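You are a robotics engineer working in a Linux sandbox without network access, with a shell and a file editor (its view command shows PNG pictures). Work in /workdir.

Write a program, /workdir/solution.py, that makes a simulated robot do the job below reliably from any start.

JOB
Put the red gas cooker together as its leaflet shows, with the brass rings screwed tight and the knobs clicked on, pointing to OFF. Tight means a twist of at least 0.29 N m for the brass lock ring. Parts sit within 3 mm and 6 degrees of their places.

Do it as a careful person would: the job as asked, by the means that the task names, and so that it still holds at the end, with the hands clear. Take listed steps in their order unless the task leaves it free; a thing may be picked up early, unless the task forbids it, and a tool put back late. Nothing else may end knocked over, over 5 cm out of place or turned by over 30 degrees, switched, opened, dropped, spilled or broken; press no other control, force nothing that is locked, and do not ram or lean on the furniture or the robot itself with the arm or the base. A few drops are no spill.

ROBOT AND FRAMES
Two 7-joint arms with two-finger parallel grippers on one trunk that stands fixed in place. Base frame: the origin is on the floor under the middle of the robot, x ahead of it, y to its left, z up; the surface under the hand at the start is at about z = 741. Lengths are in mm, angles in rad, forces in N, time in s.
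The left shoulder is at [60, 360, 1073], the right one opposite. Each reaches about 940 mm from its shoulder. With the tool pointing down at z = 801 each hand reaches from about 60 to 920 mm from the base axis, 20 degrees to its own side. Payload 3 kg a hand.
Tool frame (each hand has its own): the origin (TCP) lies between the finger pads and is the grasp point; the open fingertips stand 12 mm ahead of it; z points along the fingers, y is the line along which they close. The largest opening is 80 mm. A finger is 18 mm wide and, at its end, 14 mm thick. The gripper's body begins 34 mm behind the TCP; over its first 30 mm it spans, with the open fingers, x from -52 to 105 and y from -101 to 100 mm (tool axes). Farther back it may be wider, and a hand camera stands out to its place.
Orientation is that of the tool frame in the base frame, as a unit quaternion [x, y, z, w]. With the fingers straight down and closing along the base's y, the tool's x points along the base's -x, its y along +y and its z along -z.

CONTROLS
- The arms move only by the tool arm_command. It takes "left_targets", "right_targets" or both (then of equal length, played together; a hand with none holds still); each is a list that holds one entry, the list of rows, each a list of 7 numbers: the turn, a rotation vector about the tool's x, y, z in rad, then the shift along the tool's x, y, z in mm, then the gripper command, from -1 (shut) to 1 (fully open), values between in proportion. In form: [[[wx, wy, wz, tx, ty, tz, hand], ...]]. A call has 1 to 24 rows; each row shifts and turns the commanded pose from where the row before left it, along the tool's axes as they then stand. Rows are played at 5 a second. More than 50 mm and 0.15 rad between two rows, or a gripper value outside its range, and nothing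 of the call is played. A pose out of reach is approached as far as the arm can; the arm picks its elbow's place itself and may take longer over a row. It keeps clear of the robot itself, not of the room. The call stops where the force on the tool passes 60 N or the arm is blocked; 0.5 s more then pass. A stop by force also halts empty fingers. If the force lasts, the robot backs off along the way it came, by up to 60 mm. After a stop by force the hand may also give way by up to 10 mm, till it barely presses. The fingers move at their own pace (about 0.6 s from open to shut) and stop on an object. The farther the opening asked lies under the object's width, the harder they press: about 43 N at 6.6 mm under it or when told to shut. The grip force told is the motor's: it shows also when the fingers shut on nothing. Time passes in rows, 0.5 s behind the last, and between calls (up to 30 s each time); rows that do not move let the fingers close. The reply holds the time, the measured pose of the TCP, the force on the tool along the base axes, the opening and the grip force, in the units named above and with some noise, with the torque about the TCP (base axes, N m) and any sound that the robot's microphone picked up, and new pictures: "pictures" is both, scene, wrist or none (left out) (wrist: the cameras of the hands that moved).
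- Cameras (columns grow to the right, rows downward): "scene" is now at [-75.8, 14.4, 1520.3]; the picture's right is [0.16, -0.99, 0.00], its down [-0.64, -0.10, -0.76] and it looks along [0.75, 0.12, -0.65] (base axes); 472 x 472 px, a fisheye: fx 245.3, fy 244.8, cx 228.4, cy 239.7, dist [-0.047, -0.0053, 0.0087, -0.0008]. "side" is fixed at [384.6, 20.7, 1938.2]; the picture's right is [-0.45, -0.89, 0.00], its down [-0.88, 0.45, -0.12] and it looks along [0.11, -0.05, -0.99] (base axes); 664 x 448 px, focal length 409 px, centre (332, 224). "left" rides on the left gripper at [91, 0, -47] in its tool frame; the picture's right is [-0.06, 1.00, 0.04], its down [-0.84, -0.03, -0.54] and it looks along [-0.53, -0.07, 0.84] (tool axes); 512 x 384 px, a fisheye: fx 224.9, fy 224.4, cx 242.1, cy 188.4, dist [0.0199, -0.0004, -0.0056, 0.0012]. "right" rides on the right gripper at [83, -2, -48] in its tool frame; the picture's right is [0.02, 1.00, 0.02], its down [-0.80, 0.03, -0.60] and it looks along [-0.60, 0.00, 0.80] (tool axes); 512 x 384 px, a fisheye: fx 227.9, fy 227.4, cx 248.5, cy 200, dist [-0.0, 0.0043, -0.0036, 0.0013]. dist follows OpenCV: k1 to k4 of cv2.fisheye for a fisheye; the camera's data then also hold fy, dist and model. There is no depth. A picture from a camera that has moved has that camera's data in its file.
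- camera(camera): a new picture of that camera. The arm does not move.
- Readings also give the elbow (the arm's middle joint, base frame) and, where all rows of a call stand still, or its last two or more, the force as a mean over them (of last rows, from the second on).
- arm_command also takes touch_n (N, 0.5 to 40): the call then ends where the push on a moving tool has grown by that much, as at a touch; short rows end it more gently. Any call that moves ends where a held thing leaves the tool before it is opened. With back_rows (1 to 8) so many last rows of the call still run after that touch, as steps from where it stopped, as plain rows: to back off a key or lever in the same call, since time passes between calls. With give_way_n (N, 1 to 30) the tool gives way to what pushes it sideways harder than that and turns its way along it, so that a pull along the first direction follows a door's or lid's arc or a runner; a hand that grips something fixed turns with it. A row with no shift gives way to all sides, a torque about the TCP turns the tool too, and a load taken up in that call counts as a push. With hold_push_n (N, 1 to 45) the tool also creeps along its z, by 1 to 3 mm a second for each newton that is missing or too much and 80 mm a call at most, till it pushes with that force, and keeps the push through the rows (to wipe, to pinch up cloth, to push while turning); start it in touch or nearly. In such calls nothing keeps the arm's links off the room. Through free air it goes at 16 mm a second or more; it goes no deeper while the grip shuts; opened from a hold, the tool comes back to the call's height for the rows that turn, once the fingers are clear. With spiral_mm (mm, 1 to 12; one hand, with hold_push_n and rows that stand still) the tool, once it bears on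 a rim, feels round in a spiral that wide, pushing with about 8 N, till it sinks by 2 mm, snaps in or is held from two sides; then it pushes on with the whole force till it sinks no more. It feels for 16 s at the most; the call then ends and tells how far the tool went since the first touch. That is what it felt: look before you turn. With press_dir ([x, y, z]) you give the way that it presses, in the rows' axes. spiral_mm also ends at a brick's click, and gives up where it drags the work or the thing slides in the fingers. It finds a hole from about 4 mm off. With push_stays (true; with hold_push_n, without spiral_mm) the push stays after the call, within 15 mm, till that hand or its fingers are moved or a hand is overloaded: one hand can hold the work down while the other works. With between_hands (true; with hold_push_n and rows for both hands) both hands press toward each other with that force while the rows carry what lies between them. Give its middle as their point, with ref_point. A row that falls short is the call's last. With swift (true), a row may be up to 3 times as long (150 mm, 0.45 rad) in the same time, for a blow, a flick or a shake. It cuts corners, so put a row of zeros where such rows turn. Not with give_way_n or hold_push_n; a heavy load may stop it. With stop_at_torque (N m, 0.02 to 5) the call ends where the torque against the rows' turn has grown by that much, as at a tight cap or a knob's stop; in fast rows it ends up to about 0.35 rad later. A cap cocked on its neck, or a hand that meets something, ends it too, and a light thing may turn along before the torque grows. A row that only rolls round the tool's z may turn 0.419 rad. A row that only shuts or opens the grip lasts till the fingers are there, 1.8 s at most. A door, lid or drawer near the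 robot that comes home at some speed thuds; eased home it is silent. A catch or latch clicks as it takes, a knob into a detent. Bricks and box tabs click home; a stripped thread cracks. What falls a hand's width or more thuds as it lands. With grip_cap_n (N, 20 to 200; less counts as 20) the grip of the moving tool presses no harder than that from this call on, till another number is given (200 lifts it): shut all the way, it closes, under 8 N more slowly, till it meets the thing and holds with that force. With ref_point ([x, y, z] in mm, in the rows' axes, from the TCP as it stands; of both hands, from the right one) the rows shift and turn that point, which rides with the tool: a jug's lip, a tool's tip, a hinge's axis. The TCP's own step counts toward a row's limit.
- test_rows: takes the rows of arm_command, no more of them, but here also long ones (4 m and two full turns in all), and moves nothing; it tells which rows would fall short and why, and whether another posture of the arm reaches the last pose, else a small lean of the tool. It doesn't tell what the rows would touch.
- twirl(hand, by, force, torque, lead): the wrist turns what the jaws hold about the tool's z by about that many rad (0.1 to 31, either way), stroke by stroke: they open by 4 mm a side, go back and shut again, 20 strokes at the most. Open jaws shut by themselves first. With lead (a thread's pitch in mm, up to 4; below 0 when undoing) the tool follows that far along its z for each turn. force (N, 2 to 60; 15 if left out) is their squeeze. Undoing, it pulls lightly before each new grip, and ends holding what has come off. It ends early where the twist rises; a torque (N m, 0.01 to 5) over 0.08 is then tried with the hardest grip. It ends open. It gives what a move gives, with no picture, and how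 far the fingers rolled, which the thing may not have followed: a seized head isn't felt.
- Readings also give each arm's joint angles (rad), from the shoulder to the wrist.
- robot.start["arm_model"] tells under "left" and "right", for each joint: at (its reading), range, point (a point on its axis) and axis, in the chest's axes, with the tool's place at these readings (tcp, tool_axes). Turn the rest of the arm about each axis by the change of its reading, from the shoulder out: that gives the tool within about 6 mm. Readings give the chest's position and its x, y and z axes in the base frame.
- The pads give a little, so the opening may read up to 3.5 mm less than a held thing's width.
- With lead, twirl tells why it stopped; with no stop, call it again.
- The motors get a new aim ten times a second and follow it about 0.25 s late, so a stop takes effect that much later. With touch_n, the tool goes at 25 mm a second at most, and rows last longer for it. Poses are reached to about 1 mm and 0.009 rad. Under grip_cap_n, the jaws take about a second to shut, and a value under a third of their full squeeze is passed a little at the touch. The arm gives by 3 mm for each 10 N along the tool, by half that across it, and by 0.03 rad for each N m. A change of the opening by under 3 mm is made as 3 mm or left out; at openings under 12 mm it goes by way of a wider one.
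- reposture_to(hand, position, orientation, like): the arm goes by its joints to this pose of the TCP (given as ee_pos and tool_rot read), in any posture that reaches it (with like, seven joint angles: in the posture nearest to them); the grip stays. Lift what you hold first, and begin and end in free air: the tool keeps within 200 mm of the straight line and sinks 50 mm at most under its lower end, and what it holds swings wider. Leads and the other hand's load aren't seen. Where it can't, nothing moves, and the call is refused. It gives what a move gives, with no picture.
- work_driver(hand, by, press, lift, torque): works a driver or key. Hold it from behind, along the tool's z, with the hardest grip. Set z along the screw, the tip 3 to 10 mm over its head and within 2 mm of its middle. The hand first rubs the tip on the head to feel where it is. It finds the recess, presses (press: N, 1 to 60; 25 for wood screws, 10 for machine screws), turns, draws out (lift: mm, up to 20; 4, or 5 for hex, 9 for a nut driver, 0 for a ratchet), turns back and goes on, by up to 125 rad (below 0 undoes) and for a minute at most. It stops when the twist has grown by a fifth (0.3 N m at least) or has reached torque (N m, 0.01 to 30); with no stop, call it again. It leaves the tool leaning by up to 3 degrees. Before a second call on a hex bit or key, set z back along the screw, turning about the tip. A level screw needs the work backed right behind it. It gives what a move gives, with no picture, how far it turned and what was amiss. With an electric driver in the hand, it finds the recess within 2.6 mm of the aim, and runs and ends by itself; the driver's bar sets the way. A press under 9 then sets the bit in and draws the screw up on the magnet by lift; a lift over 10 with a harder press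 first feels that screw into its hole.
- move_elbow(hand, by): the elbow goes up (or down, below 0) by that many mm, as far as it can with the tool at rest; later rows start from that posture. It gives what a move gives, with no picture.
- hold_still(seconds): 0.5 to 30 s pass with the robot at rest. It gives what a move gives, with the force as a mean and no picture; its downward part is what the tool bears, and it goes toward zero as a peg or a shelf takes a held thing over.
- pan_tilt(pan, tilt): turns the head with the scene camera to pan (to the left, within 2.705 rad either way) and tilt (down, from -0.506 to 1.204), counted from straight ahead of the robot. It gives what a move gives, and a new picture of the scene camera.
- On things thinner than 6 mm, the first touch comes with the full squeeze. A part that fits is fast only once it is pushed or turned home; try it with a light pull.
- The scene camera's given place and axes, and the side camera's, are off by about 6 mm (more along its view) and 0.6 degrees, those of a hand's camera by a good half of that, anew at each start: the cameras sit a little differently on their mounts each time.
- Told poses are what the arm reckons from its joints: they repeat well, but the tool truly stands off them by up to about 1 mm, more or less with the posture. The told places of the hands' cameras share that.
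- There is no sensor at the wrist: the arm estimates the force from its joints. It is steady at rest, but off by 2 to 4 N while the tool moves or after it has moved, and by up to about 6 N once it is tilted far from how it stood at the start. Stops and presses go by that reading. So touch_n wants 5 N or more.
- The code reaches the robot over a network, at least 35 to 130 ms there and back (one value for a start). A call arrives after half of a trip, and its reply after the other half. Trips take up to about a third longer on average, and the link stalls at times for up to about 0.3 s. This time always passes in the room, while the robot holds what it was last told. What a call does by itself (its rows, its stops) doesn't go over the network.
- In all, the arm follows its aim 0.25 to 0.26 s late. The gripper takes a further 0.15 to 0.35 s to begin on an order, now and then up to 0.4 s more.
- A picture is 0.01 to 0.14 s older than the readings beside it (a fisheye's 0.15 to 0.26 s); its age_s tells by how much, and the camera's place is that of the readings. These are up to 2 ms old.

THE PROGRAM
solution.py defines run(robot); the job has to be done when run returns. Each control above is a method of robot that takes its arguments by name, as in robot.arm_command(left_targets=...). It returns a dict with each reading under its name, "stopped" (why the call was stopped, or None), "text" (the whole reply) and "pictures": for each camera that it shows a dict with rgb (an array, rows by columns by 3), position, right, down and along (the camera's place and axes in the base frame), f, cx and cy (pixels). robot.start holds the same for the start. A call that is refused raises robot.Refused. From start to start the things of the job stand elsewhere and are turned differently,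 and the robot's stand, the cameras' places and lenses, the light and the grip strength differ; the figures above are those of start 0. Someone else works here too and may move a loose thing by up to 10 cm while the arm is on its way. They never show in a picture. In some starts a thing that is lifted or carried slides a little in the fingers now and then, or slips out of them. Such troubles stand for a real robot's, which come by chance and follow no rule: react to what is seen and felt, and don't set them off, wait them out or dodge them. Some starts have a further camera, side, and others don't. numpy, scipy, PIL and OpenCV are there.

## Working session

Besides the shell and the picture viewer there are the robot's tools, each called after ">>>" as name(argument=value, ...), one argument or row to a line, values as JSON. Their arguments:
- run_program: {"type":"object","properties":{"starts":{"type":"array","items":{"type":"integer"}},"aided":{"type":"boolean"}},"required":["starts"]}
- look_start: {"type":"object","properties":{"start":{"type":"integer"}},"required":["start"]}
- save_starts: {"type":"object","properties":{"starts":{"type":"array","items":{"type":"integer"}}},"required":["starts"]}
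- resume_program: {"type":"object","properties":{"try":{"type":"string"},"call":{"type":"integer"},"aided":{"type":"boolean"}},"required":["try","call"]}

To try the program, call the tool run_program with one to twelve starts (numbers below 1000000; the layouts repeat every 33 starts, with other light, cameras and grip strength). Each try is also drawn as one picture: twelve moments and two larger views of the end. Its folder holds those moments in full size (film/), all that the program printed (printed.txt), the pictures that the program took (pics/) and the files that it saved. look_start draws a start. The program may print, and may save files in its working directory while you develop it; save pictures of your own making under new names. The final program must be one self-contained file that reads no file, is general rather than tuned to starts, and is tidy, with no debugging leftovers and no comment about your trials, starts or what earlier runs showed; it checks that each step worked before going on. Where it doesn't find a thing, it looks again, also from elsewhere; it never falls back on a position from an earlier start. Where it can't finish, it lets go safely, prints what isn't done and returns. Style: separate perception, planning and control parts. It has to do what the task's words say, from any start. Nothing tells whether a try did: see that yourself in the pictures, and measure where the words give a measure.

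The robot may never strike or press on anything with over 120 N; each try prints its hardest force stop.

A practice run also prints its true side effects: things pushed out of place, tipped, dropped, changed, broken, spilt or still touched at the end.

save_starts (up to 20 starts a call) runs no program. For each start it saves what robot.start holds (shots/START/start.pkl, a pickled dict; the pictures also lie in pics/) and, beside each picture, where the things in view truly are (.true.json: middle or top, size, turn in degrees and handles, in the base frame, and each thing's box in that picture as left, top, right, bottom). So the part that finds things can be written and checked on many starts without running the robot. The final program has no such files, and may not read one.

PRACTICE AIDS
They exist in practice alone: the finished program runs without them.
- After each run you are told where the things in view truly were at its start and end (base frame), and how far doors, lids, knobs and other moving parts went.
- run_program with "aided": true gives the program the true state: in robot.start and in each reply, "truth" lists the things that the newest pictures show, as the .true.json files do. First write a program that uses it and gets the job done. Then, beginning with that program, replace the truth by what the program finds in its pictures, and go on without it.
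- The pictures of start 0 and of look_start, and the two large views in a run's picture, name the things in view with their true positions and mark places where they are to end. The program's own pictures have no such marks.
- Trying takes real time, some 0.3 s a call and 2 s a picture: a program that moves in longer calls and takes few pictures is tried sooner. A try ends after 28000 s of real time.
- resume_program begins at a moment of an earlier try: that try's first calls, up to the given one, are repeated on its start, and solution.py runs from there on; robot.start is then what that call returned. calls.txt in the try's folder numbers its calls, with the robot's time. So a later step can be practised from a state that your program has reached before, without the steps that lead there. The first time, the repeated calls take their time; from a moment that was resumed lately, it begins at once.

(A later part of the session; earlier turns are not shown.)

```bash
cd /workdir && cat src/d_planning.py
```

```text
# ======================================================================================================
# Planning
# ======================================================================================================

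SHOULDER = np.array([60.0, 360.0, 1073.0])
UPPER_ARM, FOREARM, HAND_LENGTH, WRIST_OFFSET = 326.0, 393.0, 207.0, 88.0
SOLID = -50.0                                     # the inner radius of a tube that has no bore


def shoulder(side):
    return SHOULDER * [1, SIDES[side], 1]


def bearing(side, points):
    """The azimuth of points as seen from a shoulder."""
    way = np.asarray(points)[..., :2] - shoulder(side)[:2]
    return np.degrees(np.arctan2(way[..., 1], way[..., 0]))


def wound(side, tools):
    """The poses with their azimuths wound into the range of that arm's wrist."""
    tools = np.array(tools, float)
    middle = bearing(side, tools) + 135 * SIDES[side]
    tools[..., 3] = middle + wrap(tools[..., 3] - middle)
    return tools


def ramp(value, easy, limit):
    return np.maximum((value - easy) / (limit - easy), 0)


def posture(side, tools):
    """The wrist's distance from the shoulder at these poses, and its bend, sideways tilt and twist."""
    along = tool_frame(tools)[..., :3, 2]
    flange = tools[..., :3] - HAND_LENGTH * along
    outward = unit((flange - shoulder(side)) * [1, 1, 0])
    forward = (outward * along).sum(-1)
    wrist = flange - shoulder(side) - WRIST_OFFSET * unit(outward - forward[..., None] * along)
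    reach = np.linalg.norm(wrist, axis=-1)
    at_wrist = np.arccos(np.clip((reach ** 2 + FOREARM ** 2 - UPPER_ARM ** 2) / (2 * reach * FOREARM), -1, 1))
    bend = 78 - np.degrees(at_wrist - np.arcsin(wrist[..., 2] / reach) + np.arctan2(forward, -along[..., 2]))
    sideways = np.degrees(np.arcsin(np.cross(outward, along)[..., 2]))
    return reach, bend, sideways, SIDES[side] * (tools[..., 3] - bearing(side, flange))


def strain(side, tools):
    """How awkward poses are for an arm: 0 is easy, and from 1 on they are out of its range."""
    reach, bend, sideways, twist = posture(side, tools)
    across = -SIDES[side] * apply(tool_frame(tools), [-HAND_LENGTH * UP])[..., 0, 1]
    return np.max([ramp(reach, 660, 714), ramp(reach, 340, 260), ramp(bend, 10, -26), ramp(twist, 5, -18),
                   ramp(twist, 260, 288), ramp(np.abs(sideways), 8, 40), ramp(across, 0, 280)], 0)


def flip_risk(side, start, goal):
    """How near the wrist comes to flipping over between two poses: 0 is safe, and from 1 on it does."""
    _, bend, sideways, _ = posture(side, shifted(np.linspace(start, goal, 12), 60 * UP))
    crossing = sideways[:-1] * sideways[1:] < 0
    return np.max(crossing * ramp(bend[1:], 5, -15))


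@dataclass
class Grip:
    tool: np.ndarray                              # the tool's pose in the part's frame
    width: float                                  # of what is between the pads
    opening: float
    cost: float

    def poses(self, side, frames):
        """The tool's poses for a part at each of these frames."""
        return wound(side, tool_pose(frames @ tool_frame(self.tool), 0))


# The wall of a bowl slopes, so the hand rolls while it takes it up: the fingertips' radius and height, and the roll.
BOWL_PINCH = [(52.8, 6.6, 14), (52.8, 9, 26), (52.8, 27, 36)]
BOWL_LEVEL = (52.6, 8.3, 40)


def bowl_pose(size, way, radius, height, roll):
    tool = pose([-size * radius, 0, size * height], -90 * way, 0, roll * way)
    return shifted(tool, -FINGERTIP * tool_frame(tool)[:3, 2])


def grips(kind, size, fitting=True):
    """The ways to hold a kind of part. Across a prong a stand may droop, so that grip will not do for fitting it."""
    def over(height, lean):
        return height + FINGERTIP * np.cos(np.radians(lean)) + 9 * abs(np.sin(np.radians(lean)))

    if kind is BOWL:
        return [Grip(bowl_pose(size, way, *BOWL_LEVEL), 2.5, 17, 0) for way in (-1, 1)]
    if kind is KNOB:
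        by_ridge = [Grip(pose([0, 0, over(14.6 * size + 2, lean)], azimuth, lean), 11.5 * size, 28, lean / 100)
                    for azimuth in (0, 180) for lean in (0, 12, 22, 32)]
        return by_ridge + [Grip(pose([0, 0, over(4, 22)], azimuth, 22), 32 * size, 48, 0.9)
                           for azimuth in (-135, -90, -45, 45, 90, 135)]
    if kind is STAND:
        along = [Grip(pose([-51.5 * size, 0, over(51 * size, lean)], azimuth, lean), 45 * size, 45 * size + 16,
                      abs(lean - 10) / 150) for azimuth in (-90, 90) for lean in (-22, -12, 0, 12, 22, 32)]
        across = [Grip(pose([-43 * size, 0, over(48 * size, lean)], azimuth, lean), 6 * size, 26, 0.8)
                  for azimuth, lean in ((0, 22), (0, 32), (180, -12), (180, -25))]
        return along if fitting else along + across
    width = 2 * size * kind.radius
    heights = {"ring": [4], "spreader": [3, 10], "cover": [2]}[kind.family]
    return [Grip(pose([0, 0, over(height, lean)], 0, lean), width, min(width + 15, 80), (abs(lean - 22) + 3 * height) / 100)
            for height in heights for lean in (0, 12, 22, 30, 38)]


def tubes_at(frame, size, tubes):
    """Upright tubes in the room. Each is given by its foot, its inner and outer radius, and its height."""
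    return [(apply(frame, [tube[:3]])[0], *tube[3:]) for tube in size * np.array(tubes)]


def hull(part, size):
    """A part as upright tubes."""
    kind = part.kind
    if part.askew():
        points = apply(part.frame, corners(kind, size))
        foot = np.r_[(points.min(0) + points.max(0))[:2] / 2, points[:, 2].min()]
        return [(foot, SOLID, np.linalg.norm((points - foot)[:, :2], axis=1).max(), np.ptp(points[:, 2]))]
    if kind is STAND:
        legs = [(*foot, 0, SOLID, 9, kind.height) for foot in 67 * np.r_[np.eye(2), -np.eye(2)]]
        return tubes_at(part.frame, size, legs + [(0, 0, 0, SOLID, kind.radius, 24), (0, 0, 0, SOLID, 58, kind.height)])
    return tubes_at(part.frame, size, [(0, 0, 0, 53 if kind is BOWL else SOLID, kind.radius, kind.height)])


class Obstacles:
    """The things that the hand has to keep clear of, as simple shapes."""

    def __init__(self, scene, ignored=()):
        self.scene = scene
        posts = [(*socket, 0, SOLID, 8, 6) for socket in SOCKETS]
        posts += [(*spindle, 0, SOLID, 6, SPINDLE_HEIGHT) for spindle in SPINDLES.values()]
        posts += [(*burner, 0, SOLID, 15, TUBE_HEIGHT) for burner in BURNERS.values()]
        self.tubes = tubes_at(scene.cooker, scene.size, posts)
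        self.tubes += [tube for part in scene.parts if part not in ignored for tube in hull(part, scene.size)]
        self.clutter = Plan.STEP * cv2.distanceTransform((~scene.clutter).astype(np.uint8), cv2.DIST_L2, 3).clip(0, 200)

    def to_things(self, points):
        """The distance of each point from the nearest part, post or the leaflet."""
        frame, size = self.scene.leaflet
        x, y, z = np.moveaxis(apply(np.linalg.inv(frame), points), -1, 0)
        depth, half, height = size * LEAFLET_CORNER
        gaps = np.max([(z * depth - x * height) / np.hypot(depth, height), np.abs(y) - half, z - height], 0) - 14
        for foot, inner, outer, height in self.tubes:
            radius = np.hypot(points[..., 0] - foot[0], points[..., 1] - foot[1])
            gaps = np.minimum(gaps, np.maximum(np.maximum(radius - outer, inner - radius), points[..., 2] - foot[2] - height))
        return gaps

    def to_cooker(self, points):
        local = apply(np.linalg.inv(self.scene.cooker), points)
        return np.maximum((np.abs(local[..., :2]) - self.scene.size * COOKER_HALF).max(-1), local[..., 2])

    def to_clutter(self, points):
        cells = (points[..., :2] - Plan.POINTS[0, 0]) / Plan.STEP
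        return np.maximum(sample(self.clutter, cells[..., ::-1]), points[..., 2] - self.scene.table - CLUTTER_HEIGHT)

    def heights(self, points, margin):
        """The height of the tallest thing within a margin of each point."""
        scene = self.scene
        frame, size = scene.leaflet
        x, y, _ = np.moveaxis(apply(np.linalg.inv(frame), points), -1, 0)
        depth, half, height = size * LEAFLET_CORNER
        tops = [np.clip((x + margin) / depth, 0, 1) * height * (np.abs(y) < half + margin),
                np.where(self.to_clutter(points * [1, 1, 0]) < margin, CLUTTER_HEIGHT, 18),
                scene.on_cooker(points, margin) * scene.size * COOKER_HEIGHT]
        tops = scene.table + np.max(tops, 0)
        for foot, _, outer, height in self.tubes:
            near = np.hypot(points[..., 0] - foot[0], points[..., 1] - foot[1]) < outer + margin
            tops = np.maximum(tops, near * (foot[2] + height))
        return tops

    def crowding(self, tools, opening):
        """How near the hand comes to things at these poses: 0 is well clear, and from 1 on it may touch."""
        blocks = hand_blocks(opening)
        pads, rest = (apply(tool_frame(tools), np.concatenate(points)) for points in (blocks[:2], blocks[2:]))
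        points = np.concatenate([pads, rest], -2)
        from_cooker = self.to_cooker(pads).min(-1)
        gap = np.min([self.to_things(points).min(-1), self.to_cooker(rest).min(-1),
                      np.where(self.scene.on_cooker(tools), np.inf, from_cooker),
                      rest[..., 2].min(-1) - self.scene.table + 4], 0)
        sunk = np.minimum(from_cooker, pads[..., 2].min(-1) - self.scene.table) < -2
        return np.max([ramp(gap, 14, 2.5), ramp(self.to_clutter(points).min(-1), 14, -3), sunk], 0)


@dataclass
class Transfer:
    """A way to take a part from where it lies to a goal."""
    side: str
    grip: Grip
    pick: np.ndarray
    place: np.ndarray
    cost: float


@dataclass
class Load:
    """A part in a hand."""
    part: Part
    grip: Grip
    frame: np.ndarray                             # of the part, in the tool's axes
    pick: np.ndarray                              # the tool's pose where the part was taken


TAKING_LEANS, LAYING_LEANS = np.array([-50, -42, -22, -12, 0, 20, 32]), np.array([-20, 0, 20, 40, 52, 62])


def best_first(transfers):
    return sorted((transfer for transfer in transfers if np.isfinite(transfer.cost)), key=lambda transfer: transfer.cost)


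def bowl_pinch(size, grip, pick):
    """The poses by which a bowl is taken up, from the pose that would hold it level where it lies."""
    bowl = tool_frame(pick) @ np.linalg.inv(tool_frame(grip.tool))
    steps = [bowl_pose(size, np.sign(grip.tool[5]), *step) for step in BOWL_PINCH]
    return np.array([tool_pose(bowl @ tool_frame(step), pick[3]) for step in steps])


def burden(*measures):
    """A cost from measures that are 0 when all is well and 1 at their limits."""
    return np.where(np.max(measures, 0) < 1, np.sum(np.square(measures), 0), np.inf)


@contextmanager
def supposing(part, frame):
    """Lets a part stand elsewhere for a while, to plan what comes after."""
    true_frame, part.frame = part.frame, frame
    yield
    part.frame = true_frame


class Planner:
    def __init__(self, scene):
        self.scene = scene
        self.setbacks = {side: [] for side in SIDES}

    def doubt(self, side, tools):
        """A cost for poses that are like those at which something has gone wrong."""
        return sum(0.4 * (np.abs(tools - other).max(-1) < 25) for other in self.setbacks[side])

    def obstacles(self, part):
        """The obstacles for work on a part: neither it nor what it is stacked on counts."""
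        stacked = [other for other in self.scene.parts if other.state == "fitted" and part.kind is not KNOB
                   and other.kind.family in ("ring", "spreader", "cover")]
        return Obstacles(self.scene, [part] + stacked)

    def holds(self, part, side, grip, frame, obstacles, lifting, any_yaw=False):
        """The best few poses, each with its cost, for holding a part that stands at this frame."""
        period = 10 if any_yaw else part.kind.period or 10
        tools = grip.poses(side, turned(frame, np.arange(0, 360, period)))
        strains = np.maximum(strain(side, tools), strain(side, shifted(tools, 110 * UP)))
        tools, strains = tools[strains < 1], strains[strains < 1]
        if not len(tools):
            return []
        if part.kind is BOWL and (lifting or any_yaw):
            pinches = np.array([bowl_pinch(self.scene.size, grip, tool) for tool in tools])
            strains = np.maximum(strains, strain(side, pinches[:, 0]))
            crowding = np.max([obstacles.crowding(pinches[:, i], opening)
                               for i, opening in enumerate((grip.opening, 3, 3))], 0)
        elif part.kind is BOWL:
            crowding = obstacles.crowding(shifted(tools, 3 * UP), 8)
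        else:
            crowding = obstacles.crowding(tools, grip.opening if lifting else grip.width + 10)
        costs = burden(strains, crowding) + self.doubt(side, tools)
        return [(tools[i], costs[i]) for i in np.argsort(costs)[:5:2] if np.isfinite(costs[i])]

    def transfers(self, part, goal, fitting=True):
        """The ways to move a part to a goal, best first."""
        at_start, at_goal, found = Obstacles(self.scene, [part]), self.obstacles(part), []
        for side, grip in itertools.product(SIDES, grips(part.kind, self.scene.size, fitting)):
            places = self.holds(part, side, grip, goal, at_goal, False, not fitting)
            picks = self.holds(part, side, grip, part.frame, at_start, True) if places else []
            for (pick, pick_cost), (place, place_cost) in itertools.product(picks, places):
                cost = grip.cost + pick_cost + place_cost + abs(pick[3] - place[3]) / 1500
                found.append(Transfer(side, grip, pick, place, cost + burden(flip_risk(side, pick, place))))
        return best_first(found)

    def first_move(self, places):
        """The part to begin with and the side that it goes to, so that a step's open places are filled most easily."""
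        def cost(part, side):
            return min([transfer.cost for transfer in self.transfers(part, self.scene.seat(part.kind, side))] + [5])

        moves = [(part, side) for kind, side in places for part in self.scene.loose(kind)]
        strays = [move for move in moves if move[0].askew() or self.scene.on_cooker(move[0].frame[:3, 3])]
        if strays:
            return min(strays, key=lambda move: cost(*move))
        totals = []
        for part, side in moves if len(moves) > 1 else []:
            totals.append(cost(part, side))
            with supposing(part, self.scene.seat(part.kind, side)):
                totals[-1] += 1.01 * sum(cost(*move) for move in moves if move[0] is not part and move[1] != side)
        return moves[np.argmin(totals) if totals else 0]

    def free_spots(self, part):
        """Places on the bare table between the arms where a part can be set down, roomiest first."""
        scene, obstacles = self.scene, self.obstacles(part)
        spots = lattice(np.arange(400, 681, 20), np.arange(-260, 261, 20), [scene.table])
        room = np.min([obstacles.to_things(spots), obstacles.to_cooker(spots), obstacles.to_clutter(spots)], 0)
        room -= scene.size * part.kind.radius
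        worth = np.where(room > 8, np.minimum(room, 45) - 0.08 * np.linalg.norm(spots[:, :2] - [520, 0], axis=1), -np.inf)
        while np.isfinite(worth.max()):
            spot = spots[worth.argmax()]
            yield spot
            worth[np.linalg.norm(spots - spot, axis=1) < 70] = -np.inf

    def relays(self, part, seat):
        """The ways to move a part to a free place from which it can go to its seat, best first."""
        found = []
        for spot in itertools.islice(self.free_spots(part), 4):
            for turn in (0, -40, 40) if part.kind.period else (0,):
                goal = upright(spot, yaw_of(seat) + turn)
                with supposing(part, goal):
                    onward = self.transfers(part, seat)
                for transfer in self.transfers(part, goal, fitting=False)[:3] if onward else []:
                    transfer.cost += onward[0].cost
                    found.append(transfer)
        return best_first(found)

    def tumbles(self, part):
        """The ways to take a part by its round side, however it lies, and set it down more nearly upright.

        A cover does not stay on its side, so it has to be turned over in one go. The hand can lean far enough
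        for that only at the cooker's edge; a cover that lies upside down is laid there first.
        """
        scene, obstacles, found = self.scene, Obstacles(self.scene, [part]), []
        width = 2 * scene.size * part.kind.radius
        middle = apply(part.frame, [scene.size * part.kind.barrel / 2 * UP])[0]
        spots = list(itertools.islice(self.free_spots(part), 3))
        if part.kind.family == "cover" and tilt_of(part.frame) > 140:
            spots += list(apply(scene.cooker, scene.size * np.array(list(LEDGES.values()))))
        for side in SIDES:
            picks = lattice([0], [0], [0, 3, 6, 9, 12], np.arange(0, 360, 10), TAKING_LEANS, span(30, 10))
            picks = wound(side, shifted(picks, middle))
            axes = part.frame[:3, 2] @ tool_frame(picks)[:, :3, :3]
            usable = (np.abs(axes[:, 1]) < 0.3) & (strain(side, picks) < 1)
            picks, axes = picks[usable], axes[usable]
            if not len(picks):
                continue
            costs = burden(strain(side, picks), 0.9 * obstacles.crowding(picks, width + 12)) + self.doubt(side, picks)
            costs += 2 * np.abs(axes[:, 1]) + ((picks[:, 2] - middle[2]) / 14) ** 2 + np.abs(picks[:, 5]) / 80
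            tilts = np.abs(wrap(np.degrees(np.arctan2(axes[:, :1], -axes[:, 2:])) - LAYING_LEANS)).min(1)
            for i in np.argsort(costs + tilts / 50)[:20:4]:
                grip = Grip(tool_pose(np.linalg.inv(part.frame) @ tool_frame(picks[i]), 0), width, width + 12, 0)
                for spot in spots if np.isfinite(costs[i]) else []:
                    place, cost = self.laying(part, side, grip, picks[i], spot, obstacles)
                    found.append(Transfer(side, grip, picks[i], place, costs[i] + cost))
        return best_first(found)

    def laying(self, part, side, grip, pick, spot, obstacles):
        """The best pose, and its cost, for letting go of a part just over a spot so that it tips upright."""
        held = np.linalg.inv(tool_frame(grip.tool))
        tools = lattice([0], [0], [0], np.arange(0, 360, 15), LAYING_LEANS, [0])
        frames, blocks = tool_frame(tools), hand_blocks(grip.opening)
        bodies = (apply(held, corners(part.kind, self.scene.size)), 0), (blocks[0], 2), (np.concatenate(blocks[4:]), 8)
        tools[:, 2] = np.max([gap - apply(frames, points)[..., 2].min(1) for points, gap in bodies], 0)
        tools = wound(side, shifted(tools, spot))
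        flips = [flip_risk(side, pick, tool) for tool in tools]
        costs = burden(strain(side, tools), obstacles.crowding(tools, grip.opening), flips) + self.doubt(side, tools)
        tilts = np.array([tilt_of(frame) for frame in frames @ held])
        costs += tilts / 50 + (tools[:, 4] / 75) ** 4 + np.abs(tools[:, 3] - pick[3]) / 1500
        if part.kind.family == "cover":
            costs += 4 * (tilts < 170 if self.scene.on_cooker(spot) else tilts > 78)
        return tools[costs.argmin()], costs.min()

    def strokes(self, ring, azimuths):
        """The ways to turn a ring on its tube, best first. Each stroke turns clockwise from pick to place."""
        obstacles, found = self.obstacles(ring), []
        for side, grip in itertools.product(SIDES, grips(RING, self.scene.size)):
            tools = grip.poses(side, turned(self.scene.seat(RING, ring.side), np.arange(0, 360, 5)))
            tools = tools[np.argsort(-tools[:, 3])]
            costs = burden(strain(side, tools), 0.9 * obstacles.crowding(tools, grip.width + 10))
            costs += self.doubt(side, tools)
            options = []
            for first, count in itertools.product(range(len(tools)), (7, 9, 12, 15, 18, 24, 30)):
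                if first + count < len(tools):
                    cost = costs[first:first + count + 1].max() + 15 / count + abs(tools[first, 3] - azimuths[side]) / 1500
                    options.append(Transfer(side, grip, tools[first], tools[first + count], cost))
            found.append(min(options, key=lambda stroke: stroke.cost))
        return best_first(found)

    def way_over(self, side, start, goal, load=None):
        """A way from one pose to another that passes over everything. A load is carried no higher than it need be."""
        scene = self.scene
        way = [start, goal]
        for i, end in ((1, start), (-1, goal)):
            behind = (end[:2] - scene.cooker[:2, 3]) @ scene.cooker[:2, 0] - 20
            if behind > 10 and np.linalg.norm(goal[:2] - start[:2]) > 100:
                way.insert(i, shifted(end, -behind * scene.cooker[:3, 0]))
        way = between(way, 25 if load else 35, 8)
        overreach = (posture(side, way)[0] - 690).clip(0)
        way[1:-1, :2] += (overreach[:, None] * unit(shoulder(side)[:2] - way[:, :2]))[1:-1]
        body, margin = np.concatenate(hand_blocks(80)), 32
        if load:
            body = np.concatenate(hand_blocks(load.grip.width) + [apply(load.frame, corners(load.part.kind, scene.size))])
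            margin = 10 + 0.2 * load.part.kind.radius
            way[1:-1, 2] = min(start[2], goal[2])
        points = apply(tool_frame(way), body)
        tops = Obstacles(scene, [load.part] if load else []).heights(points, margin)
        heights = maximum_filter1d(way[:, 2] + (tops + margin - points[..., 2]).max(1), 3).clip(way[:, 2])
        way[:, 2] = np.minimum(np.maximum.accumulate(heights), np.maximum.accumulate(heights[::-1])[::-1])
        return [*way, goal]


def within_reach(side, tool):
    """The pose, drawn toward the middle of the arm's reach as far as the arm needs."""
    for _ in range(60):
        outward = (tool[:3] - shoulder(side)) * [1, 1, 0]
        excess = np.linalg.norm(outward) - 540
        if strain(side, tool) < 0.6 or abs(excess) < 60:
            break
        tool = shifted(tool, -10 * np.sign(excess) * unit(outward))
    return tool


def nearer_side(spot):
    return min(SIDES, key=lambda side: np.linalg.norm(spot[:3] - shoulder(side)))


def rest_pose(side):
    return pose([430, 480 * SIDES[side], 1060], 180 * SIDES[side])


SURVEY_SHIFTS = [(0, 0, 0), (30, 45, -30), (-10, -45, -15)]


def survey_poses(side):
    """Poses from which a hand's camera sees its half of the table."""
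    sign = SIDES[side]
    return [pose([x, y * sign, 1030], azimuth * sign)
            for x, y, azimuth in ((470, 400, 180), (470, 100, 180), (720, 120, 170), (760, 380, 180))]


def look_poses(side, spot, z):
    """Poses at about height z from which a hand's camera sees a spot from three sides."""
    back = (shoulder(side) - spot) * [1, 1, 0]
    slant = np.interp(np.linalg.norm(back), [480, 680], [0, 30])
    return [within_reach(side, pose(np.r_[spot[:2], z - lean / 2] + 2.3 * lean * unit(back),
                                    bearing(side, spot) + turn * SIDES[side], lean))
            for turn, lean in ((180, 0), (90, 0), (15, slant))]


def second_look(side, spot, z, azimuth):
    """A pose from which a spot shows from another side than from this azimuth."""
    return min(look_poses(side, spot, z), key=lambda tool: abs(abs(tool[3] - azimuth) - 115))


def feeling_pose(cooker):
    """A hand, and its pose with the fingertips on a bare spot of the cooker's top."""
    poses = {side: pose(apply(cooker, [LEDGES[side]])[0] + FINGERTIP * UP, 150 * sign) for side, sign in SIDES.items()}
    return min(poses.items(), key=lambda entry: np.linalg.norm(entry[1][:3] - shoulder(entry[0])))
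```

```bash
cd /workdir && cat src/e_control.py src/f_job.py
```

```text
# ======================================================================================================
# Control
# ======================================================================================================

SOFT_GRIP, FULL_GRIP = 26, 200
TOUCH, BUMP = 8, 20


class Trouble(Exception):
    """Something did not go as it should."""


class Arm:
    """One arm with its hand and camera. aim is the pose that it was last told."""

    def __init__(self, robot, side):
        self.robot, self.side, self.reply = robot, side, robot.start
        self.opening = 80.0
        self.heard = ""
        self.aim = self.wound_pose()

    def read(self, name):
        return np.array(self.reply[f"{self.side}_{name}"], float)

    def frame(self):
        return motion(np.r_[self.read("ee_pos"), Rotation.from_quat(self.read("tool_rot")).as_rotvec(degrees=True)])

    def pose(self):
        return tool_pose(self.frame(), self.aim[3])

    def wound_pose(self):
        joints = np.degrees(self.read("joint angles"))
        return tool_pose(self.frame(), SIDES[self.side] * (180 + joints[6] - joints[0] - joints[2]))

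    def width(self):
        return float(self.read("grip_width"))

    def force(self):
        return float(np.linalg.norm(self.read("ft_force")))

    def targets(self, poses):
        """The rows that lead from the first of the poses through the others."""
        frames = tool_frame(poses)
        steps = np.linalg.inv(frames[:-1]) @ frames[1:]
        turns = Rotation.from_matrix(steps[:, :3, :3]).as_rotvec()
        return {self.side + "_targets": [np.c_[turns, steps[:, :3, 3], np.full(len(steps), self.opening / 40 - 1)].tolist()]}

    def reaches(self, *way):
        turning = np.abs(np.diff([self.aim, *way], axis=0))[:, 3:].sum()
        poses = between([self.aim, *way], 1000, max(20, turning / (23 - len(way))))
        try:
            return "every row is in reach" in self.robot.test_rows(**self.targets(poses))["text"]
        except self.robot.Refused:
            return False

    def move(self, *way, step=40, turn=8, **options):
        """Moves along the way. Gives the reason if the robot stopped early."""
        poses = between([self.aim, *way], step, turn)
        for stretch in (poses[first:first + 25] for first in range(0, len(poses) - 1, 24)):
            try:
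                self.reply = self.robot.arm_command(**self.targets(stretch), **options)
            except self.robot.Refused as refusal:
                raise Trouble(f"a move was refused: {refusal}") from refusal
            self.heard += " ".join(line for line in self.reply["text"].splitlines() if line.startswith("heard"))
            self.aim, stopped = stretch[-1], self.reply["stopped"]
            if "hold_push_n" in options:
                self.aim = self.pose()
            if stopped or self.fell_short():
                self.aim = self.wound_pose()
                if not stopped:
                    raise Trouble(f"the {self.side} arm fell short of a pose")
                if "left the tool" in stopped:
                    raise Trouble(f"a part slipped out of the {self.side} hand")
                return stopped
        return None

    def fell_short(self):
        """Whether the tool is farther from its aim than the arm's giving explains."""
        miss = np.abs(self.pose() - self.aim)
        return np.linalg.norm(miss[:3]) > 12 + 0.6 * self.force() or miss[3:].max() > 8

    def travel(self, *way, **options):
        """Moves through free air and comes to rest. The next move makes up for what this one missed by."""
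        for _ in range(2):
            stopped = self.move(*way, way[-1], **options)
            if stopped:
                raise Trouble(f"the {self.side} arm was stopped: {stopped}")
            if self.force() > BUMP:
                raise Trouble(f"the {self.side} hand bears on something")
            self.aim, way = self.pose(), way[-1:]
            if np.abs(self.aim - way[0]).max() < 4:
                return
        raise Trouble(f"the {self.side} arm fell short of a pose")

    def feel(self, *way, step=2.5, force=TOUCH):
        """Moves slowly till the end of the way or a touch. Gives how far over the end it stopped."""
        self.move(*way, step=step, touch_n=force)
        return self.pose()[2] - way[-1][2]

    def feel_round(self):
        """Bears down lightly and feels round in a small spiral till the held part sinks in."""
        down = -self.frame()[2, :3]
        self.move(self.aim, self.aim, hold_push_n=TOUCH, spiral_mm=3.5, press_dir=down.tolist())

    def grip(self, opening, force=FULL_GRIP):
        self.opening = min(opening, 80)
        self.move(self.aim, grip_cap_n=force)

    def shot(self):
        picture = self.robot.camera(camera=self.side)["pictures"][self.side]
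        return Shot(self.side, picture, self.frame(), self.width())

    def wrist_flipped(self):
        return abs(self.read("joint angles")[4]) > 2

    def elbow_aside(self):
        joints = self.read("joint angles")
        return abs(joints[2]) > 0.7 or abs(joints[4]) > 0.5

    def reposture(self, tool):
        """Goes by the joints to a pose, with the elbow over the line from the shoulder to the hand."""
        swing = SIDES[self.side] * np.radians(bearing(self.side, tool))
        like = [swing, -0.5, 0, 2.6, 0, 1.1, swing + np.radians(SIDES[self.side] * tool[3] - 180)]
        turn = Rotation.from_matrix(tool_frame(tool)[:3, :3]).as_quat()
        with suppress(self.robot.Refused):
            self.reply = self.robot.reposture_to(hand=self.side, position=tool[:3].tolist(),
                                                 orientation=turn.tolist(), like=[*map(float, like)])
        self.aim = self.wound_pose()


class Job:
    ATTEMPTS = 14
    # How far over its seat a part first meets what it goes onto.
    ENTRY = {"bowl": 30, "ring": 27.5, "spreader": 9.5, "cover": 6, "knob": 10, "stand": 6}
    # How far over its seat it may stop when it is lowered: a ring stops on its thread, a knob on its catch.
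    STOP = {"bowl": 9, "ring": THREAD_LENGTH, "spreader": 4, "cover": 3, "knob": 6.5, "stand": 3}
    PITCH, SNUG, TIGHT, TURNING_GRIP, BEARING = 2.0, 0.36, (0.52, 0.52, 0.45, 0.4, 0.4, 0.36), 40, 7
    KNOB_PUSH = 47
    LOOK_HEIGHT = 120

    def __init__(self, robot):
        self.robot = robot
        self.arms = {side: Arm(robot, side) for side in SIDES}
        self.arm = self.load = None
        self.scene = self.planner = None
        self.done = []
        self.surveys = 0
        self.unsure = False

    # ---- moving about

    def go(self, goal):
        """Takes the working hand to a pose, over everything that is in between."""
        arm = self.arm
        arm.travel(*self.planner.way_over(arm.side, arm.aim, goal, self.load) if self.planner else [goal])

    def use(self, side):
        """Makes this hand the working one; the other one goes to rest first."""
        if self.arm and self.arm.side != side:
            self.rest()
        self.arm = self.arms[side]
        return self.arm

    def rest(self):
        self.go(rest_pose(self.arm.side))
        if self.arm.elbow_aside():
            self.arm.reposture(rest_pose(self.arm.side))

    def first_reachable(self, transfers):
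        """The first of the transfers that the robot confirms its arm can go through."""
        failed = []
        for transfer in transfers:
            ends = np.r_[transfer.pick, transfer.place, 100 * SIDES[transfer.side]]
            if len(failed) < 12 and all(np.abs(ends - other).max() > 15 for other in failed):
                way = [shifted(tool, height * UP) for tool in (transfer.pick, transfer.place) for height in (80, 0, 80)]
                if self.use(transfer.side).reaches(*way):
                    return transfer
                failed.append(ends)
        return None

    # ---- looking

    def shots_from(self, side, poses):
        shots = []
        for tool in poses:
            self.use(side).opening = 80
            self.go(tool)
            shots.append(self.arm.shot())
        return shots

    def survey(self):
        """Shots of the whole table. Each survey takes them from other places than the two before."""
        shift = SURVEY_SHIFTS[self.surveys % len(SURVEY_SHIFTS)]
        self.surveys += 1
        return [shot for side in SIDES
                for shot in self.shots_from(side, [shifted(tool, shift) for tool in survey_poses(side)])]

    def feel_cooker(self, cooker):
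        """The height of the cooker's top."""
        side, tool = feeling_pose(cooker)
        arm = self.use(side)
        arm.opening = 0
        arm.travel(shifted(tool, 140 * UP), shifted(tool, 35 * UP))
        top = cooker[2, 3] - 35 + arm.feel(shifted(tool, -35 * UP), step=3)
        arm.travel(shifted(tool, 140 * UP))
        if top < cooker[2, 3] - 32:
            raise Trouble("the cooker's top was not felt")
        return top

    def learn_scene(self):
        """Finds the cooker, measures it and the cameras' mounts, and finds the parts."""
        shots = self.survey()
        spotted = spot_cooker([View(shot) for shot in shots], ROUGH_TABLE + COOKER_HEIGHT, SIZES, COOKER_OUTLINE)
        if spotted is None:
            raise Trouble("the cooker was not found")
        cooker, size = spotted
        close = []
        for side in reversed(SIDES):
            spot = apply(cooker, [[-15, 30 * SIDES[side], 0]])[0]
            close += self.shots_from(side, look_poses(side, spot, spot[2] + 150))
            if side == feeling_pose(cooker)[0]:
                cooker[2, 3] = self.feel_cooker(cooker)
        cooker, size, mounts, quality = calibrate([View(shot) for shot in shots + close], cooker, size)
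        if quality < 0.6:
            raise Trouble("the cooker could not be measured")
        self.scene = Scene(cooker, size, mounts)
        views = [self.scene.view(shot) for shot in shots]
        self.scene.take_stock(views)
        self.scene.map_surroundings(views)
        self.planner = Planner(self.scene)

    def look_again(self, kinds):
        """Finds out anew where everything is, and searches for what is missing of these kinds."""
        scene = self.scene
        views = [scene.view(shot) for shot in self.survey()]
        scene.find_cooker(views)
        scene.take_stock(views)
        for kind in kinds:
            for spots in scene.suspects(views, kind) if scene.missing()[kind] else []:
                side = nearer_side(spots.mean(0))
                poses = look_poses(side, spots.mean(0), scene.cooker[2, 3] + self.LOOK_HEIGHT)
                if scene.identify(self.shots_from(side, poses), kind, spots):
                    break
        scene.map_surroundings(views)
        self.unsure = False

    def check_cooker(self, shot, held=None):
        if not self.scene.update_cooker(shot, held):
            self.unsure = True
            raise Trouble("the cooker is not where it was")

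    # ---- handling parts

    def holding(self):
        return self.load is not None and self.arm.width() > max(self.load.grip.width - 8, 0.4)

    def pick(self, part, transfer):
        """Looks at the part from close by, takes it and lifts it a little."""
        scene, grip, arm = self.scene, transfer.grip, self.use(transfer.side)
        on_part = np.linalg.inv(part.frame) @ tool_frame(transfer.pick)
        arm.opening = max(grip.opening, 50)
        first = bowl_pinch(scene.size, grip, transfer.pick)[0] if part.kind is BOWL else transfer.pick
        self.go(shifted(first, 55 * UP))
        shot = arm.shot()
        if not scene.update_part(shot, part):
            scene.forget(part)
            scene.take_stock([scene.view(shot)])
            raise Trouble(f"the {part.kind.name} is not where it was")
        goal = tool_pose(part.frame @ on_part, transfer.pick[3])
        if tilt_of(tool_frame(goal)) < 90:
            raise Trouble(f"the {part.kind.name} lies upside down")
        way = bowl_pinch(scene.size, grip, goal) if part.kind is BOWL else [goal]
        clear = apply(part.frame, corners(part.kind, scene.size))[:, 2].max() + 21 - way[0][2]
        closing = tool_frame(way[0])[:3, 1]
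        out = (UP - closing[2] * closing) / (1 - closing[2] ** 2)
        arm.opening = grip.opening
        arm.travel(shifted(way[0], (clear + 10) * out), shifted(way[0], clear * out), step=8)
        short = arm.feel(shifted(way[0], (clear - 3) * out), way[0], step=3.5)
        if short > 4:
            raise Trouble(f"the fingers met something over the {part.kind.name}")
        if arm.reply["stopped"]:
            arm.move(shifted(arm.aim, 1.5 * UP))
        arm.grip(0, SOFT_GRIP)
        if not max(grip.width - 5, 0.4) < arm.width() < grip.width + 4 + 8 * (part.kind is BOWL):
            raise Trouble(f"the fingers missed the {part.kind.name}")
        part.state = "held"
        self.load = Load(part, grip, np.linalg.inv(tool_frame(grip.tool)), way[0])
        if part.kind is BOWL:
            arm.move(way[1], turn=2.3)
            arm.move(way[2], step=3)
        arm.grip(0, FULL_GRIP)
        arm.travel(shifted(arm.aim, 30 * UP), step=10)

    def carry(self, transfer, side, height):
        """Carries the held part to a height over its seat and lines it up by sight. Gives the tool's pose at the seat."""
        scene, arm, load, kind = self.scene, self.arm, self.load, self.load.part.kind
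        turn = np.linalg.inv(scene.seat(kind, side)) @ tool_frame(transfer.place) @ load.frame
        goal = transfer.place
        self.go(shifted(goal, height * UP))
        for _ in range(3):
            shot = arm.shot()
            held = scene.held_frame(shot, kind, load.frame) if self.holding() else None
            if held is None:
                raise Trouble(f"the {kind.name} does not show in the hand")
            self.check_cooker(shot, (kind, shot.tool @ held))
            last, goal = goal, tool_pose(scene.seat(kind, side) @ turn @ np.linalg.inv(held), goal[3])
            if np.abs(goal - last).max() < 1.5:
                break
            arm.travel(shifted(goal, (height + 5) * UP), shifted(goal, height * UP), step=10)
        return goal

    def release(self, part, grip):
        """Opens the fingers and draws them away from the part."""
        arm = self.arm
        if part.kind is BOWL:
            arm.move(shifted(arm.pose(), 4.5 * UP))
        arm.grip(grip.width + 10)
        self.load = None
        away = -25 * arm.frame()[:3, 2] if part.kind is BOWL else 25 * UP
        arm.travel(shifted(arm.aim, away), step=8)
        arm.opening = 80
        arm.travel(shifted(arm.aim, 30 * UP), step=6)

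    def click_on(self):
        """Pushes the held knob down till its catch is heard."""
        arm = self.arm
        for _ in range(10):
            if "snap" in arm.heard or "click" in arm.heard:
                arm.move(shifted(arm.pose(), -2 * UP))
                return
            if arm.read("ft_force")[2] > self.KNOB_PUSH:
                break
            arm.move(shifted(arm.aim, -4 * UP), step=2)
        raise Trouble("the knob did not click on")

    def place(self, part, side, transfer):
        """Sets the held part on its seat, lets go and checks how it sits."""
        scene, arm, kind = self.scene, self.arm, part.kind
        entry = scene.size * self.ENTRY[kind.family]
        goal = self.carry(transfer, side, entry + 18)
        arm.heard = ""
        arm.travel(shifted(goal, (entry + 10) * UP), shifted(goal, (entry + 5) * UP), step=3)
        short = arm.feel(shifted(goal, (entry + 3) * UP), shifted(goal, -2 * UP)) - 2
        if scene.size * self.STOP[kind.family] < short < entry + 3:
            arm.feel_round()
            short = arm.feel(shifted(arm.aim, min(goal[2] - 2 - arm.aim[2], 0) * UP)) - 2
        if short > scene.size * self.STOP[kind.family]:
            raise Trouble(f"the {kind.name} stopped {short:.0f} mm over its seat")
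        if kind is KNOB:
            self.click_on()
        part.state, part.side, part.frame = "fitted", side, scene.seat(kind, side)
        self.release(part, transfer.grip)
        part.frame = part.frame @ upright([0, 0, short * (kind is RING)])

    def finish(self, part):
        """Tightens a part that lies on its seat, if it is a ring, and checks how it sits."""
        scene, kind = self.scene, part.kind
        if kind is RING:
            self.tighten(part)
        arm = self.arm
        look = second_look(arm.side, part.frame[:3, 3], scene.cooker[2, 3] + self.LOOK_HEIGHT, arm.aim[3])
        shots = [arm.shot()] + self.shots_from(arm.side, [look])
        self.check_cooker(shots[1])
        frame = scene.frame_at_seat(shots, kind, part.side)
        if frame is None or not scene.sits_well(kind, part.side, frame):
            scene.forget(part)
            raise Trouble(f"the {kind.name} does not show on its seat")
        part.frame = frame
        self.done.append((kind, part.side))

    def tighten(self, ring):
        """Screws a ring down, stroke by stroke, till it is tight."""
        scene = self.scene
        stroke = self.first_reachable(self.planner.strokes(ring, {side: arm.aim[3] for side, arm in self.arms.items()}))
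        if stroke is None:
            raise Trouble("no hand can turn the lock ring")
        arm, sweep = self.arm, stroke.pick[3] - stroke.place[3]
        height = ring.frame[2, 3] - scene.seat(RING, ring.side)[2, 3]
        arm.opening = stroke.grip.opening
        self.go(shifted(stroke.pick, 45 * UP))
        on_cooker = np.linalg.inv(scene.cooker) @ tool_frame(stroke.pick)
        scene.update_cooker(arm.shot())
        first = tool_pose(scene.cooker @ on_cooker, stroke.pick[3])
        arm.travel(shifted(first, (height + 16) * UP), step=10)
        if arm.feel(shifted(first, height * UP), step=4) > 4:
            raise Trouble("the fingers met something over the lock ring")
        snug, torques = False, list(self.TIGHT)
        while torques and height > -3 * self.PITCH:
            start = shifted(first, max(height, 0) * UP)
            arm.travel(start)
            arm.grip(0, self.TURNING_GRIP)
            if abs(arm.width() - stroke.grip.width) > 5:
                raise Trouble("the fingers missed the lock ring")
            if snug and self.turn(35, 1.5, torques.pop(0)):
                return self.release(ring, stroke.grip)
            late = height < 1.1 * self.PITCH
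            snug = not snug and self.turn(min(sweep, 90) if late else sweep, 4 if late else 8, self.SNUG)
            height += self.PITCH * (arm.aim[3] - start[3]) / 360
            ring.frame = scene.seat(RING, ring.side) @ upright([0, 0, max(height, 0)])
            arm.grip(stroke.grip.width + 10)
        raise Trouble("the lock ring does not get tight")

    def turn(self, angle, pace, torque):
        """Turns the held ring clockwise, bearing on it so that the cooker does not turn along.

        Tells whether the twist grew by that torque.
        """
        arm, start = self.arm, self.arm.aim
        arm.move(shifted(start, -self.BEARING * UP), step=3)
        stopped = arm.move(arm.aim - [0, 0, self.PITCH * angle / 360, angle, 0, 0], turn=pace, stop_at_torque=torque)
        if stopped and "torque" not in stopped:
            raise Trouble(f"the lock ring could not be turned: {stopped}")
        if not stopped:
            arm.move(shifted(arm.aim, self.BEARING * UP))
        return bool(stopped)

    # ---- the job

    def fit_one(self, places):
        """Fits one of the parts that a step still lacks."""
        scene, planner = self.scene, self.planner
        if self.unsure or any(scene.missing()[kind] for kind, _ in places):
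            self.look_again({kind for kind, _ in places})
        for part in scene.parts:
            if (part.kind, part.side) in places:
                return self.finish(part)
        if not any(scene.loose(kind) for kind, _ in places):
            raise Trouble(f"the {places[0][0].name} was not found")
        part, side = planner.first_move(places)
        seat = scene.seat(part.kind, side)
        steady = not (part.askew() and part.kind.barrel)
        transfer = steady and self.first_reachable(planner.transfers(part, seat))
        if transfer:
            self.pick(part, transfer)
            self.place(part, side, transfer)
            return self.finish(part)
        transfer = (steady and self.first_reachable(planner.relays(part, seat))
                    or part.kind.barrel and self.first_reachable(planner.tumbles(part)))
        if not transfer:
            scene.forget(part)
            raise Trouble(f"no hand can take the {part.kind.name}")
        self.pick(part, transfer)
        self.set_down(part, transfer)

    def set_down(self, part, transfer):
        """Sets the held part on the table, to take it anew from there."""
        self.go(shifted(transfer.place, 30 * UP))
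        self.arm.feel(shifted(transfer.place, -1 * UP))
        part.state, part.frame = "loose", tool_frame(transfer.place) @ self.load.frame
        self.release(part, transfer.grip)
        if tilt_of(part.frame) > 0.5:
            self.scene.forget(part)

    def put_back(self):
        """Lowers the held part till it touches: where it was taken, if the hand can get there."""
        arm = self.arm
        with suppress(Trouble):
            arm.travel(shifted(arm.aim, 30 * UP), step=6)
            self.go(shifted(self.load.pick, 45 * UP))
        with suppress(Trouble):
            if self.holding():
                arm.feel(shifted(arm.aim, (self.scene.table - arm.aim[2]) * UP), step=4)

    def free_hand(self):
        """After a trouble: lets go of what the working hand holds, and lifts the hand clear."""
        arm = self.arm
        if self.planner:
            self.planner.setbacks[arm.side].append(arm.pose())
        with suppress(Trouble):
            arm.move(arm.pose())
        if self.holding():
            self.put_back()
        if self.load:
            self.load.part.frame = arm.frame() @ self.load.frame
            self.scene.forget(self.load.part)
            self.load = None
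        with suppress(Trouble):
            arm.grip(arm.width() + 12 * (arm.opening == 0))
            arm.move(shifted(arm.aim, np.clip(ROUGH_TABLE + 220 - arm.aim[2], 0, 50) * UP), step=8)
        if arm.wrist_flipped():
            arm.reposture(rest_pose(arm.side))

    def persist(self, action, is_done):
        """Repeats an action till its aim is reached, and tells whether it was."""
        for _ in range(self.ATTEMPTS):
            if is_done():
                break
            try:
                action()
            except Trouble as trouble:
                print(f"Trouble: {trouble}.")
                self.free_hand()
        return is_done()

    def open_places(self, places):
        return [place for place in places if place not in self.done]

    def assemble(self):
        for side in SIDES:
            self.use(side)
        if self.persist(self.learn_scene, lambda: self.planner is not None):
            for step in STEPS:
                if not self.persist(lambda: self.fit_one(self.open_places(step)), lambda: not self.open_places(step)):
                    break
        with suppress(Trouble):
            self.rest()
        left = [f"{kind.name} ({side})" for kind, side in self.open_places(PLACES)]
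        print("Not done: " + ", ".join(left) if left else "The cooker is put together.")


def run(robot):
    Job(robot).assemble()
```

```bash
cd /workdir && cat dev/build.py dev/log.py dev/drops.py dev/sum.sh
```

```text
import glob,sys
src=''.join(open(f).read() for f in sorted(glob.glob('/workdir/src/[a-z]_*.py')))
open('/workdir/sol.py','w').write(src.rstrip()+'\n')
open('/workdir/solution.py','w').write(src.rstrip()+'\n'+''.join('\n\n'+open('/workdir/dev/'+f+'.py').read() for f in sys.argv[1:]))
import pickle, time
np.set_printoptions(suppress=True, linewidth=250, precision=1, floatmode="maxprec")
_G = {"n": 0, "truth": [], "job": None}
def _f(v): return "[" + " ".join(f"{x:.1f}" for x in np.ravel(v)) + "]"
def _x(F): return _f(np.r_[F[:3, 3], Rotation.from_matrix(F[:3, :3]).as_rotvec(degrees=True)])
def _wrap(cls, name, after, before=None):
    old = getattr(cls, name)
    def new(self, *a, **k):
        pre = before(self, *a, **k) if before else None
        out = old(self, *a, **k)
        after(self, out, pre, *a, **k)
        return out
    setattr(cls, name, new)
def _true(name, p):
    T = [t for t in _G["truth"] if t["name"].endswith(name)]
    if not T: return ""
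    t = min(T, key=lambda t: np.linalg.norm(np.array(t["centre"]) - p[:3]))
    return f"TRUE d{_f(np.r_[t['centre'][:2], t['foot_top_z'][0]] - p[:3])} yaw {t['yaw'] + 90} tilt {t['tilt']}"
def _moved(self, out, pre, *way, **k):
    e = self.pose() - way[-1]
    extra = self.reply["text"].split("head pan")[-1].split("\n", 1)[1:]
    extra = [l for l in "".join(extra).splitlines() if not l.startswith("stops so far")]
    print(f"   {self.reply['clock']:.1f} {self.side[0]} to {_f(way[-1])} e {_f(e)} F {_f(self.read('ft_force'))} Tz {self.read('torque')[2]} w {self.width()}/{self.opening:.0f}",
          {x: k[x] for x in k if x not in ("step", "turn")} or "", "q" + _f(self.read("joint angles")) if not k else "", "|".join(extra)[:160])
_wrap(Arm, "move", _moved)
class _Spy:
    def __init__(s, r): s.r = r
    def __getattr__(s, n): return getattr(s.r, n)
    def test_rows(s, **k):
        r = s.r.test_rows(**k); _G["test"] = f"{len(list(k.values())[0][0])} rows " + r["text"]; return r
_wrap(Arm, "reaches", lambda self, out, pre, *way: out or print("  UNREACHABLE", self.side, _f(way[1]), _f(way[-2]), _G["test"].replace("\n", "|")[:400]))
def _shot(self):
    r = self.robot.camera(camera=self.side); _G["truth"] = r.get("truth", []); _G["n"] += 1
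    shot = Shot(self.side, r["pictures"][self.side], self.frame(), self.width())
    sc = _G["job"].scene
    state = sc and dict(cooker=sc.cooker, size=sc.size, mounts=sc.mounts, leaflet=sc.leaflet, parts=[(p.kind.name, p.frame, p.state, p.side) for p in sc.parts])
    pickle.dump(dict(shot=(shot.side, {**shot.picture, "rgb": cv2.imencode(".png", np.asarray(shot.picture["rgb"]))[1]}, shot.tool, shot.opening), truth=_G["truth"], scene=state), open(f"s{_G['n']:03d}.pkl", "wb"))
    print("   shot", _G["n"])
    return shot
Arm.shot = _shot
_track = track
def track(*a, **k):
    out = _track(*a, **k); _G.setdefault("q", []).append(round(out[1], 2)); return out
def _q0(): _G["q"] = []
_wrap(Scene, "update_part", lambda s, out, pre, shot, part: print("  PART", part.kind.name, out, _G["q"], _x(np.linalg.inv(pre) @ part.frame), round(yaw_of(part.frame), 1), _true(part.kind.name, part.frame[:3, 3])), lambda s, shot, part: _q0() or part.frame)
_wrap(Scene, "update_cooker", lambda s, out, pre, *a, **k: print("  COOKER", out, _G["q"], _x(np.linalg.inv(pre) @ s.cooker)), lambda s, *a, **k: _q0() or s.cooker)
_wrap(Scene, "held_frame", lambda s, out, pre, shot, kind, exp, *a: print("  HELD", _G["q"], out is not None and _x(np.linalg.inv(exp) @ out) + f" tilt {tilt_of(shot.tool @ out):.1f}", _true(kind.name, (shot.tool @ (exp if out is None else out))[:3, 3])), lambda *a: _q0())
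_wrap(Scene, "frame_at_seat", lambda s, out, pre, shot, kind, side: print("  SEAT", kind.name, side, _G["q"], out is not None and _x(np.linalg.inv(s.seat(kind, side)) @ out), _true(kind.name, s.seat(kind, side)[:3, 3])), lambda *a: _q0())
_search = search_any_way_up
def search_any_way_up(views, known, kind, size, spots, tilts, r):
    F = _search(views, known, kind, size, spots, tilts, r); c = apply(F, [size * kind.height / 2 * UP])[0]; o = sized(all_round(kind), size)
    print("   band", tilts, f"q {match_all(o, views, F):.2f} ev {evidence(o, views, F):.0f} T{tilt_of(F):.0f}", _f(c), "colour", has_colour(views, kind, size, F)); return F
def _ident(s, out, pre, shots, kind, spots):
    T = [(_f(t["centre"]), t["tilt"]) for t in _G["truth"] if t["name"].endswith(kind.name)]
    print("IDENT", kind.name, _f(spots.mean(0)), out and f"{_f(s.middle(s.parts[-1]))} T{tilt_of(s.parts[-1].frame):.0f} {s.parts[-1].state}", "TRUE", T)
    pickle.dump(spots.astype(np.float32), open(f"spots{_G['n']:03d}.pkl", "wb"))
_wrap(Scene, "identify", _ident)
_wrap(Scene, "forget", lambda s, out, pre, part: print("  FORGET", part.kind.name, _f(s.last_seen[part.kind])))
_wrap(Scene, "take_stock", lambda s, out, pre, *a, **k: print("  STOCK missing", [k.name for k in s.missing().elements()], "size", round(s.size, 3), _x(s.cooker)))
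_wrap(Job, "pick", lambda *a: None, lambda s, part, t: print("PICK", part.kind.name, t.side, _f(t.pick), _f(t.place), round(t.cost, 2), "t", max(a.reply["clock"] for a in s.arms.values())))
_wrap(Job, "__init__", lambda s, *a: _G.update(job=s))
_wrap(Trouble, "__init__", lambda s, out, pre, *a: print("TROUBLE", *a))

import builtins
_log = open("log.txt", "w")
def print(*a):
    builtins.print(*a, file=_log, flush=True)
_run = run
def run(robot):
    import traceback
    try: _run(_Spy(robot))
    except Exception: print("CRASH", traceback.format_exc())
    builtins.print("".join(l[:110] for l in open("log.txt") if l.startswith(("TROUBLE", "CRASH", "The cooker is", "Not done")))[-500:])
import random
_R = random.Random(); _D = {"n": Counter(), "fail": Counter()}
P_DROP, P_MISS, MAXN, LATE = 0.7, 0.0, 2, 0.7
_go = Job.go
def _go2(self, goal):
    load = self.load
    if load and self.scene.on_cooker(goal) and _D["n"][load.part.kind.family] < MAXN and _R.random() < P_DROP:
        arm = self.arm; _D["n"][load.part.kind.family] += 1
        poses = between([arm.aim, *self.planner.way_over(arm.side, arm.aim, goal, load), goal], 40, 8)
        first = int(np.argmax(self.scene.on_cooker(poses, 20)))
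        i = _R.randrange(max(first - 3, 1) if _R.random() < LATE else 1, max(len(poses) - 3, first + 1, 2)); poses = poses[:i + 5]
        rows = list(arm.targets(poses).values())[0][0]
        for r in rows[i:]: r[6] = min(load.grip.width + (30 if load.part.kind is BOWL else 14), 80) / 40 - 1
        for part in ([rows[:-12], rows[-12:]] if len(rows) > 24 else [rows]):
            arm.reply = self.robot.arm_command(**{arm.side + "_targets": [part]})
        arm.aim = arm.wound_pose(); arm.opening = (rows[-1][6] + 1) * 40; arm.move(shifted(arm.aim, 25 * UP), step=4); arm.grip(0)
        print("DROP", load.part.kind.name, _f(arm.aim))
        raise Trouble("dropped " + load.part.kind.name)
    return _go(self, goal)
Job.go = _go2
_carry = Job.carry
def _carry2(self, *a):
    goal = _carry(self, *a)
    if _R.random() < P_MISS:
        a = _R.random() * 6.28; d = 2.6 * np.array([np.cos(a), np.sin(a), 0]); print("  OFFSET", _f(d)); goal = shifted(goal, d)
    return goal
Job.carry = _carry2
_fit = Job.fit_one
def _fit2(self, places):
    try: return _fit(self, places)
    except Trouble as t:
        if "not found" in str(t) or "no hand" in str(t):
            _D["fail"][places[0][0].family] += 1
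            if _D["fail"][places[0][0].family] >= 2:
                print("SKIP", places[0][0].name); self.done += places
        raise
Job.fit_one = _fit2
_wrap(Job, "__init__", lambda s, *a: _R.seed(float(sum(s.robot.start["left_ee_pos"])) + float(np.mean(s.robot.start["pictures"]["left"]["rgb"]))))
cd /workdir; for r in runs/$1_*; do echo "== ${r#*_} $(grep -c ^PICK $r/log.txt) picks: $(grep -E "^(TROUBLE|CRASH|Not done|The cooker is|DROP|PICK)" $r/log.txt | awk '/^PICK/{p=$2" "$3;next}{sub("TROUBLE ","");print "("p") "$0}' | cut -c1-75 | uniq -c | sed 's/^ *1 //; s/^ *//' | head -${2:-8} | tr '\n' ';')"; done
```

```bash
cd /workdir && cp -r src src_027 && python dev/build.py log && python -c "import solution" && rm -f log.txt; du -sh runs; df -h . | tail -1
```

```text
3.5G	runs
/dev/vda        252G  5.1G   77G   7% /
```

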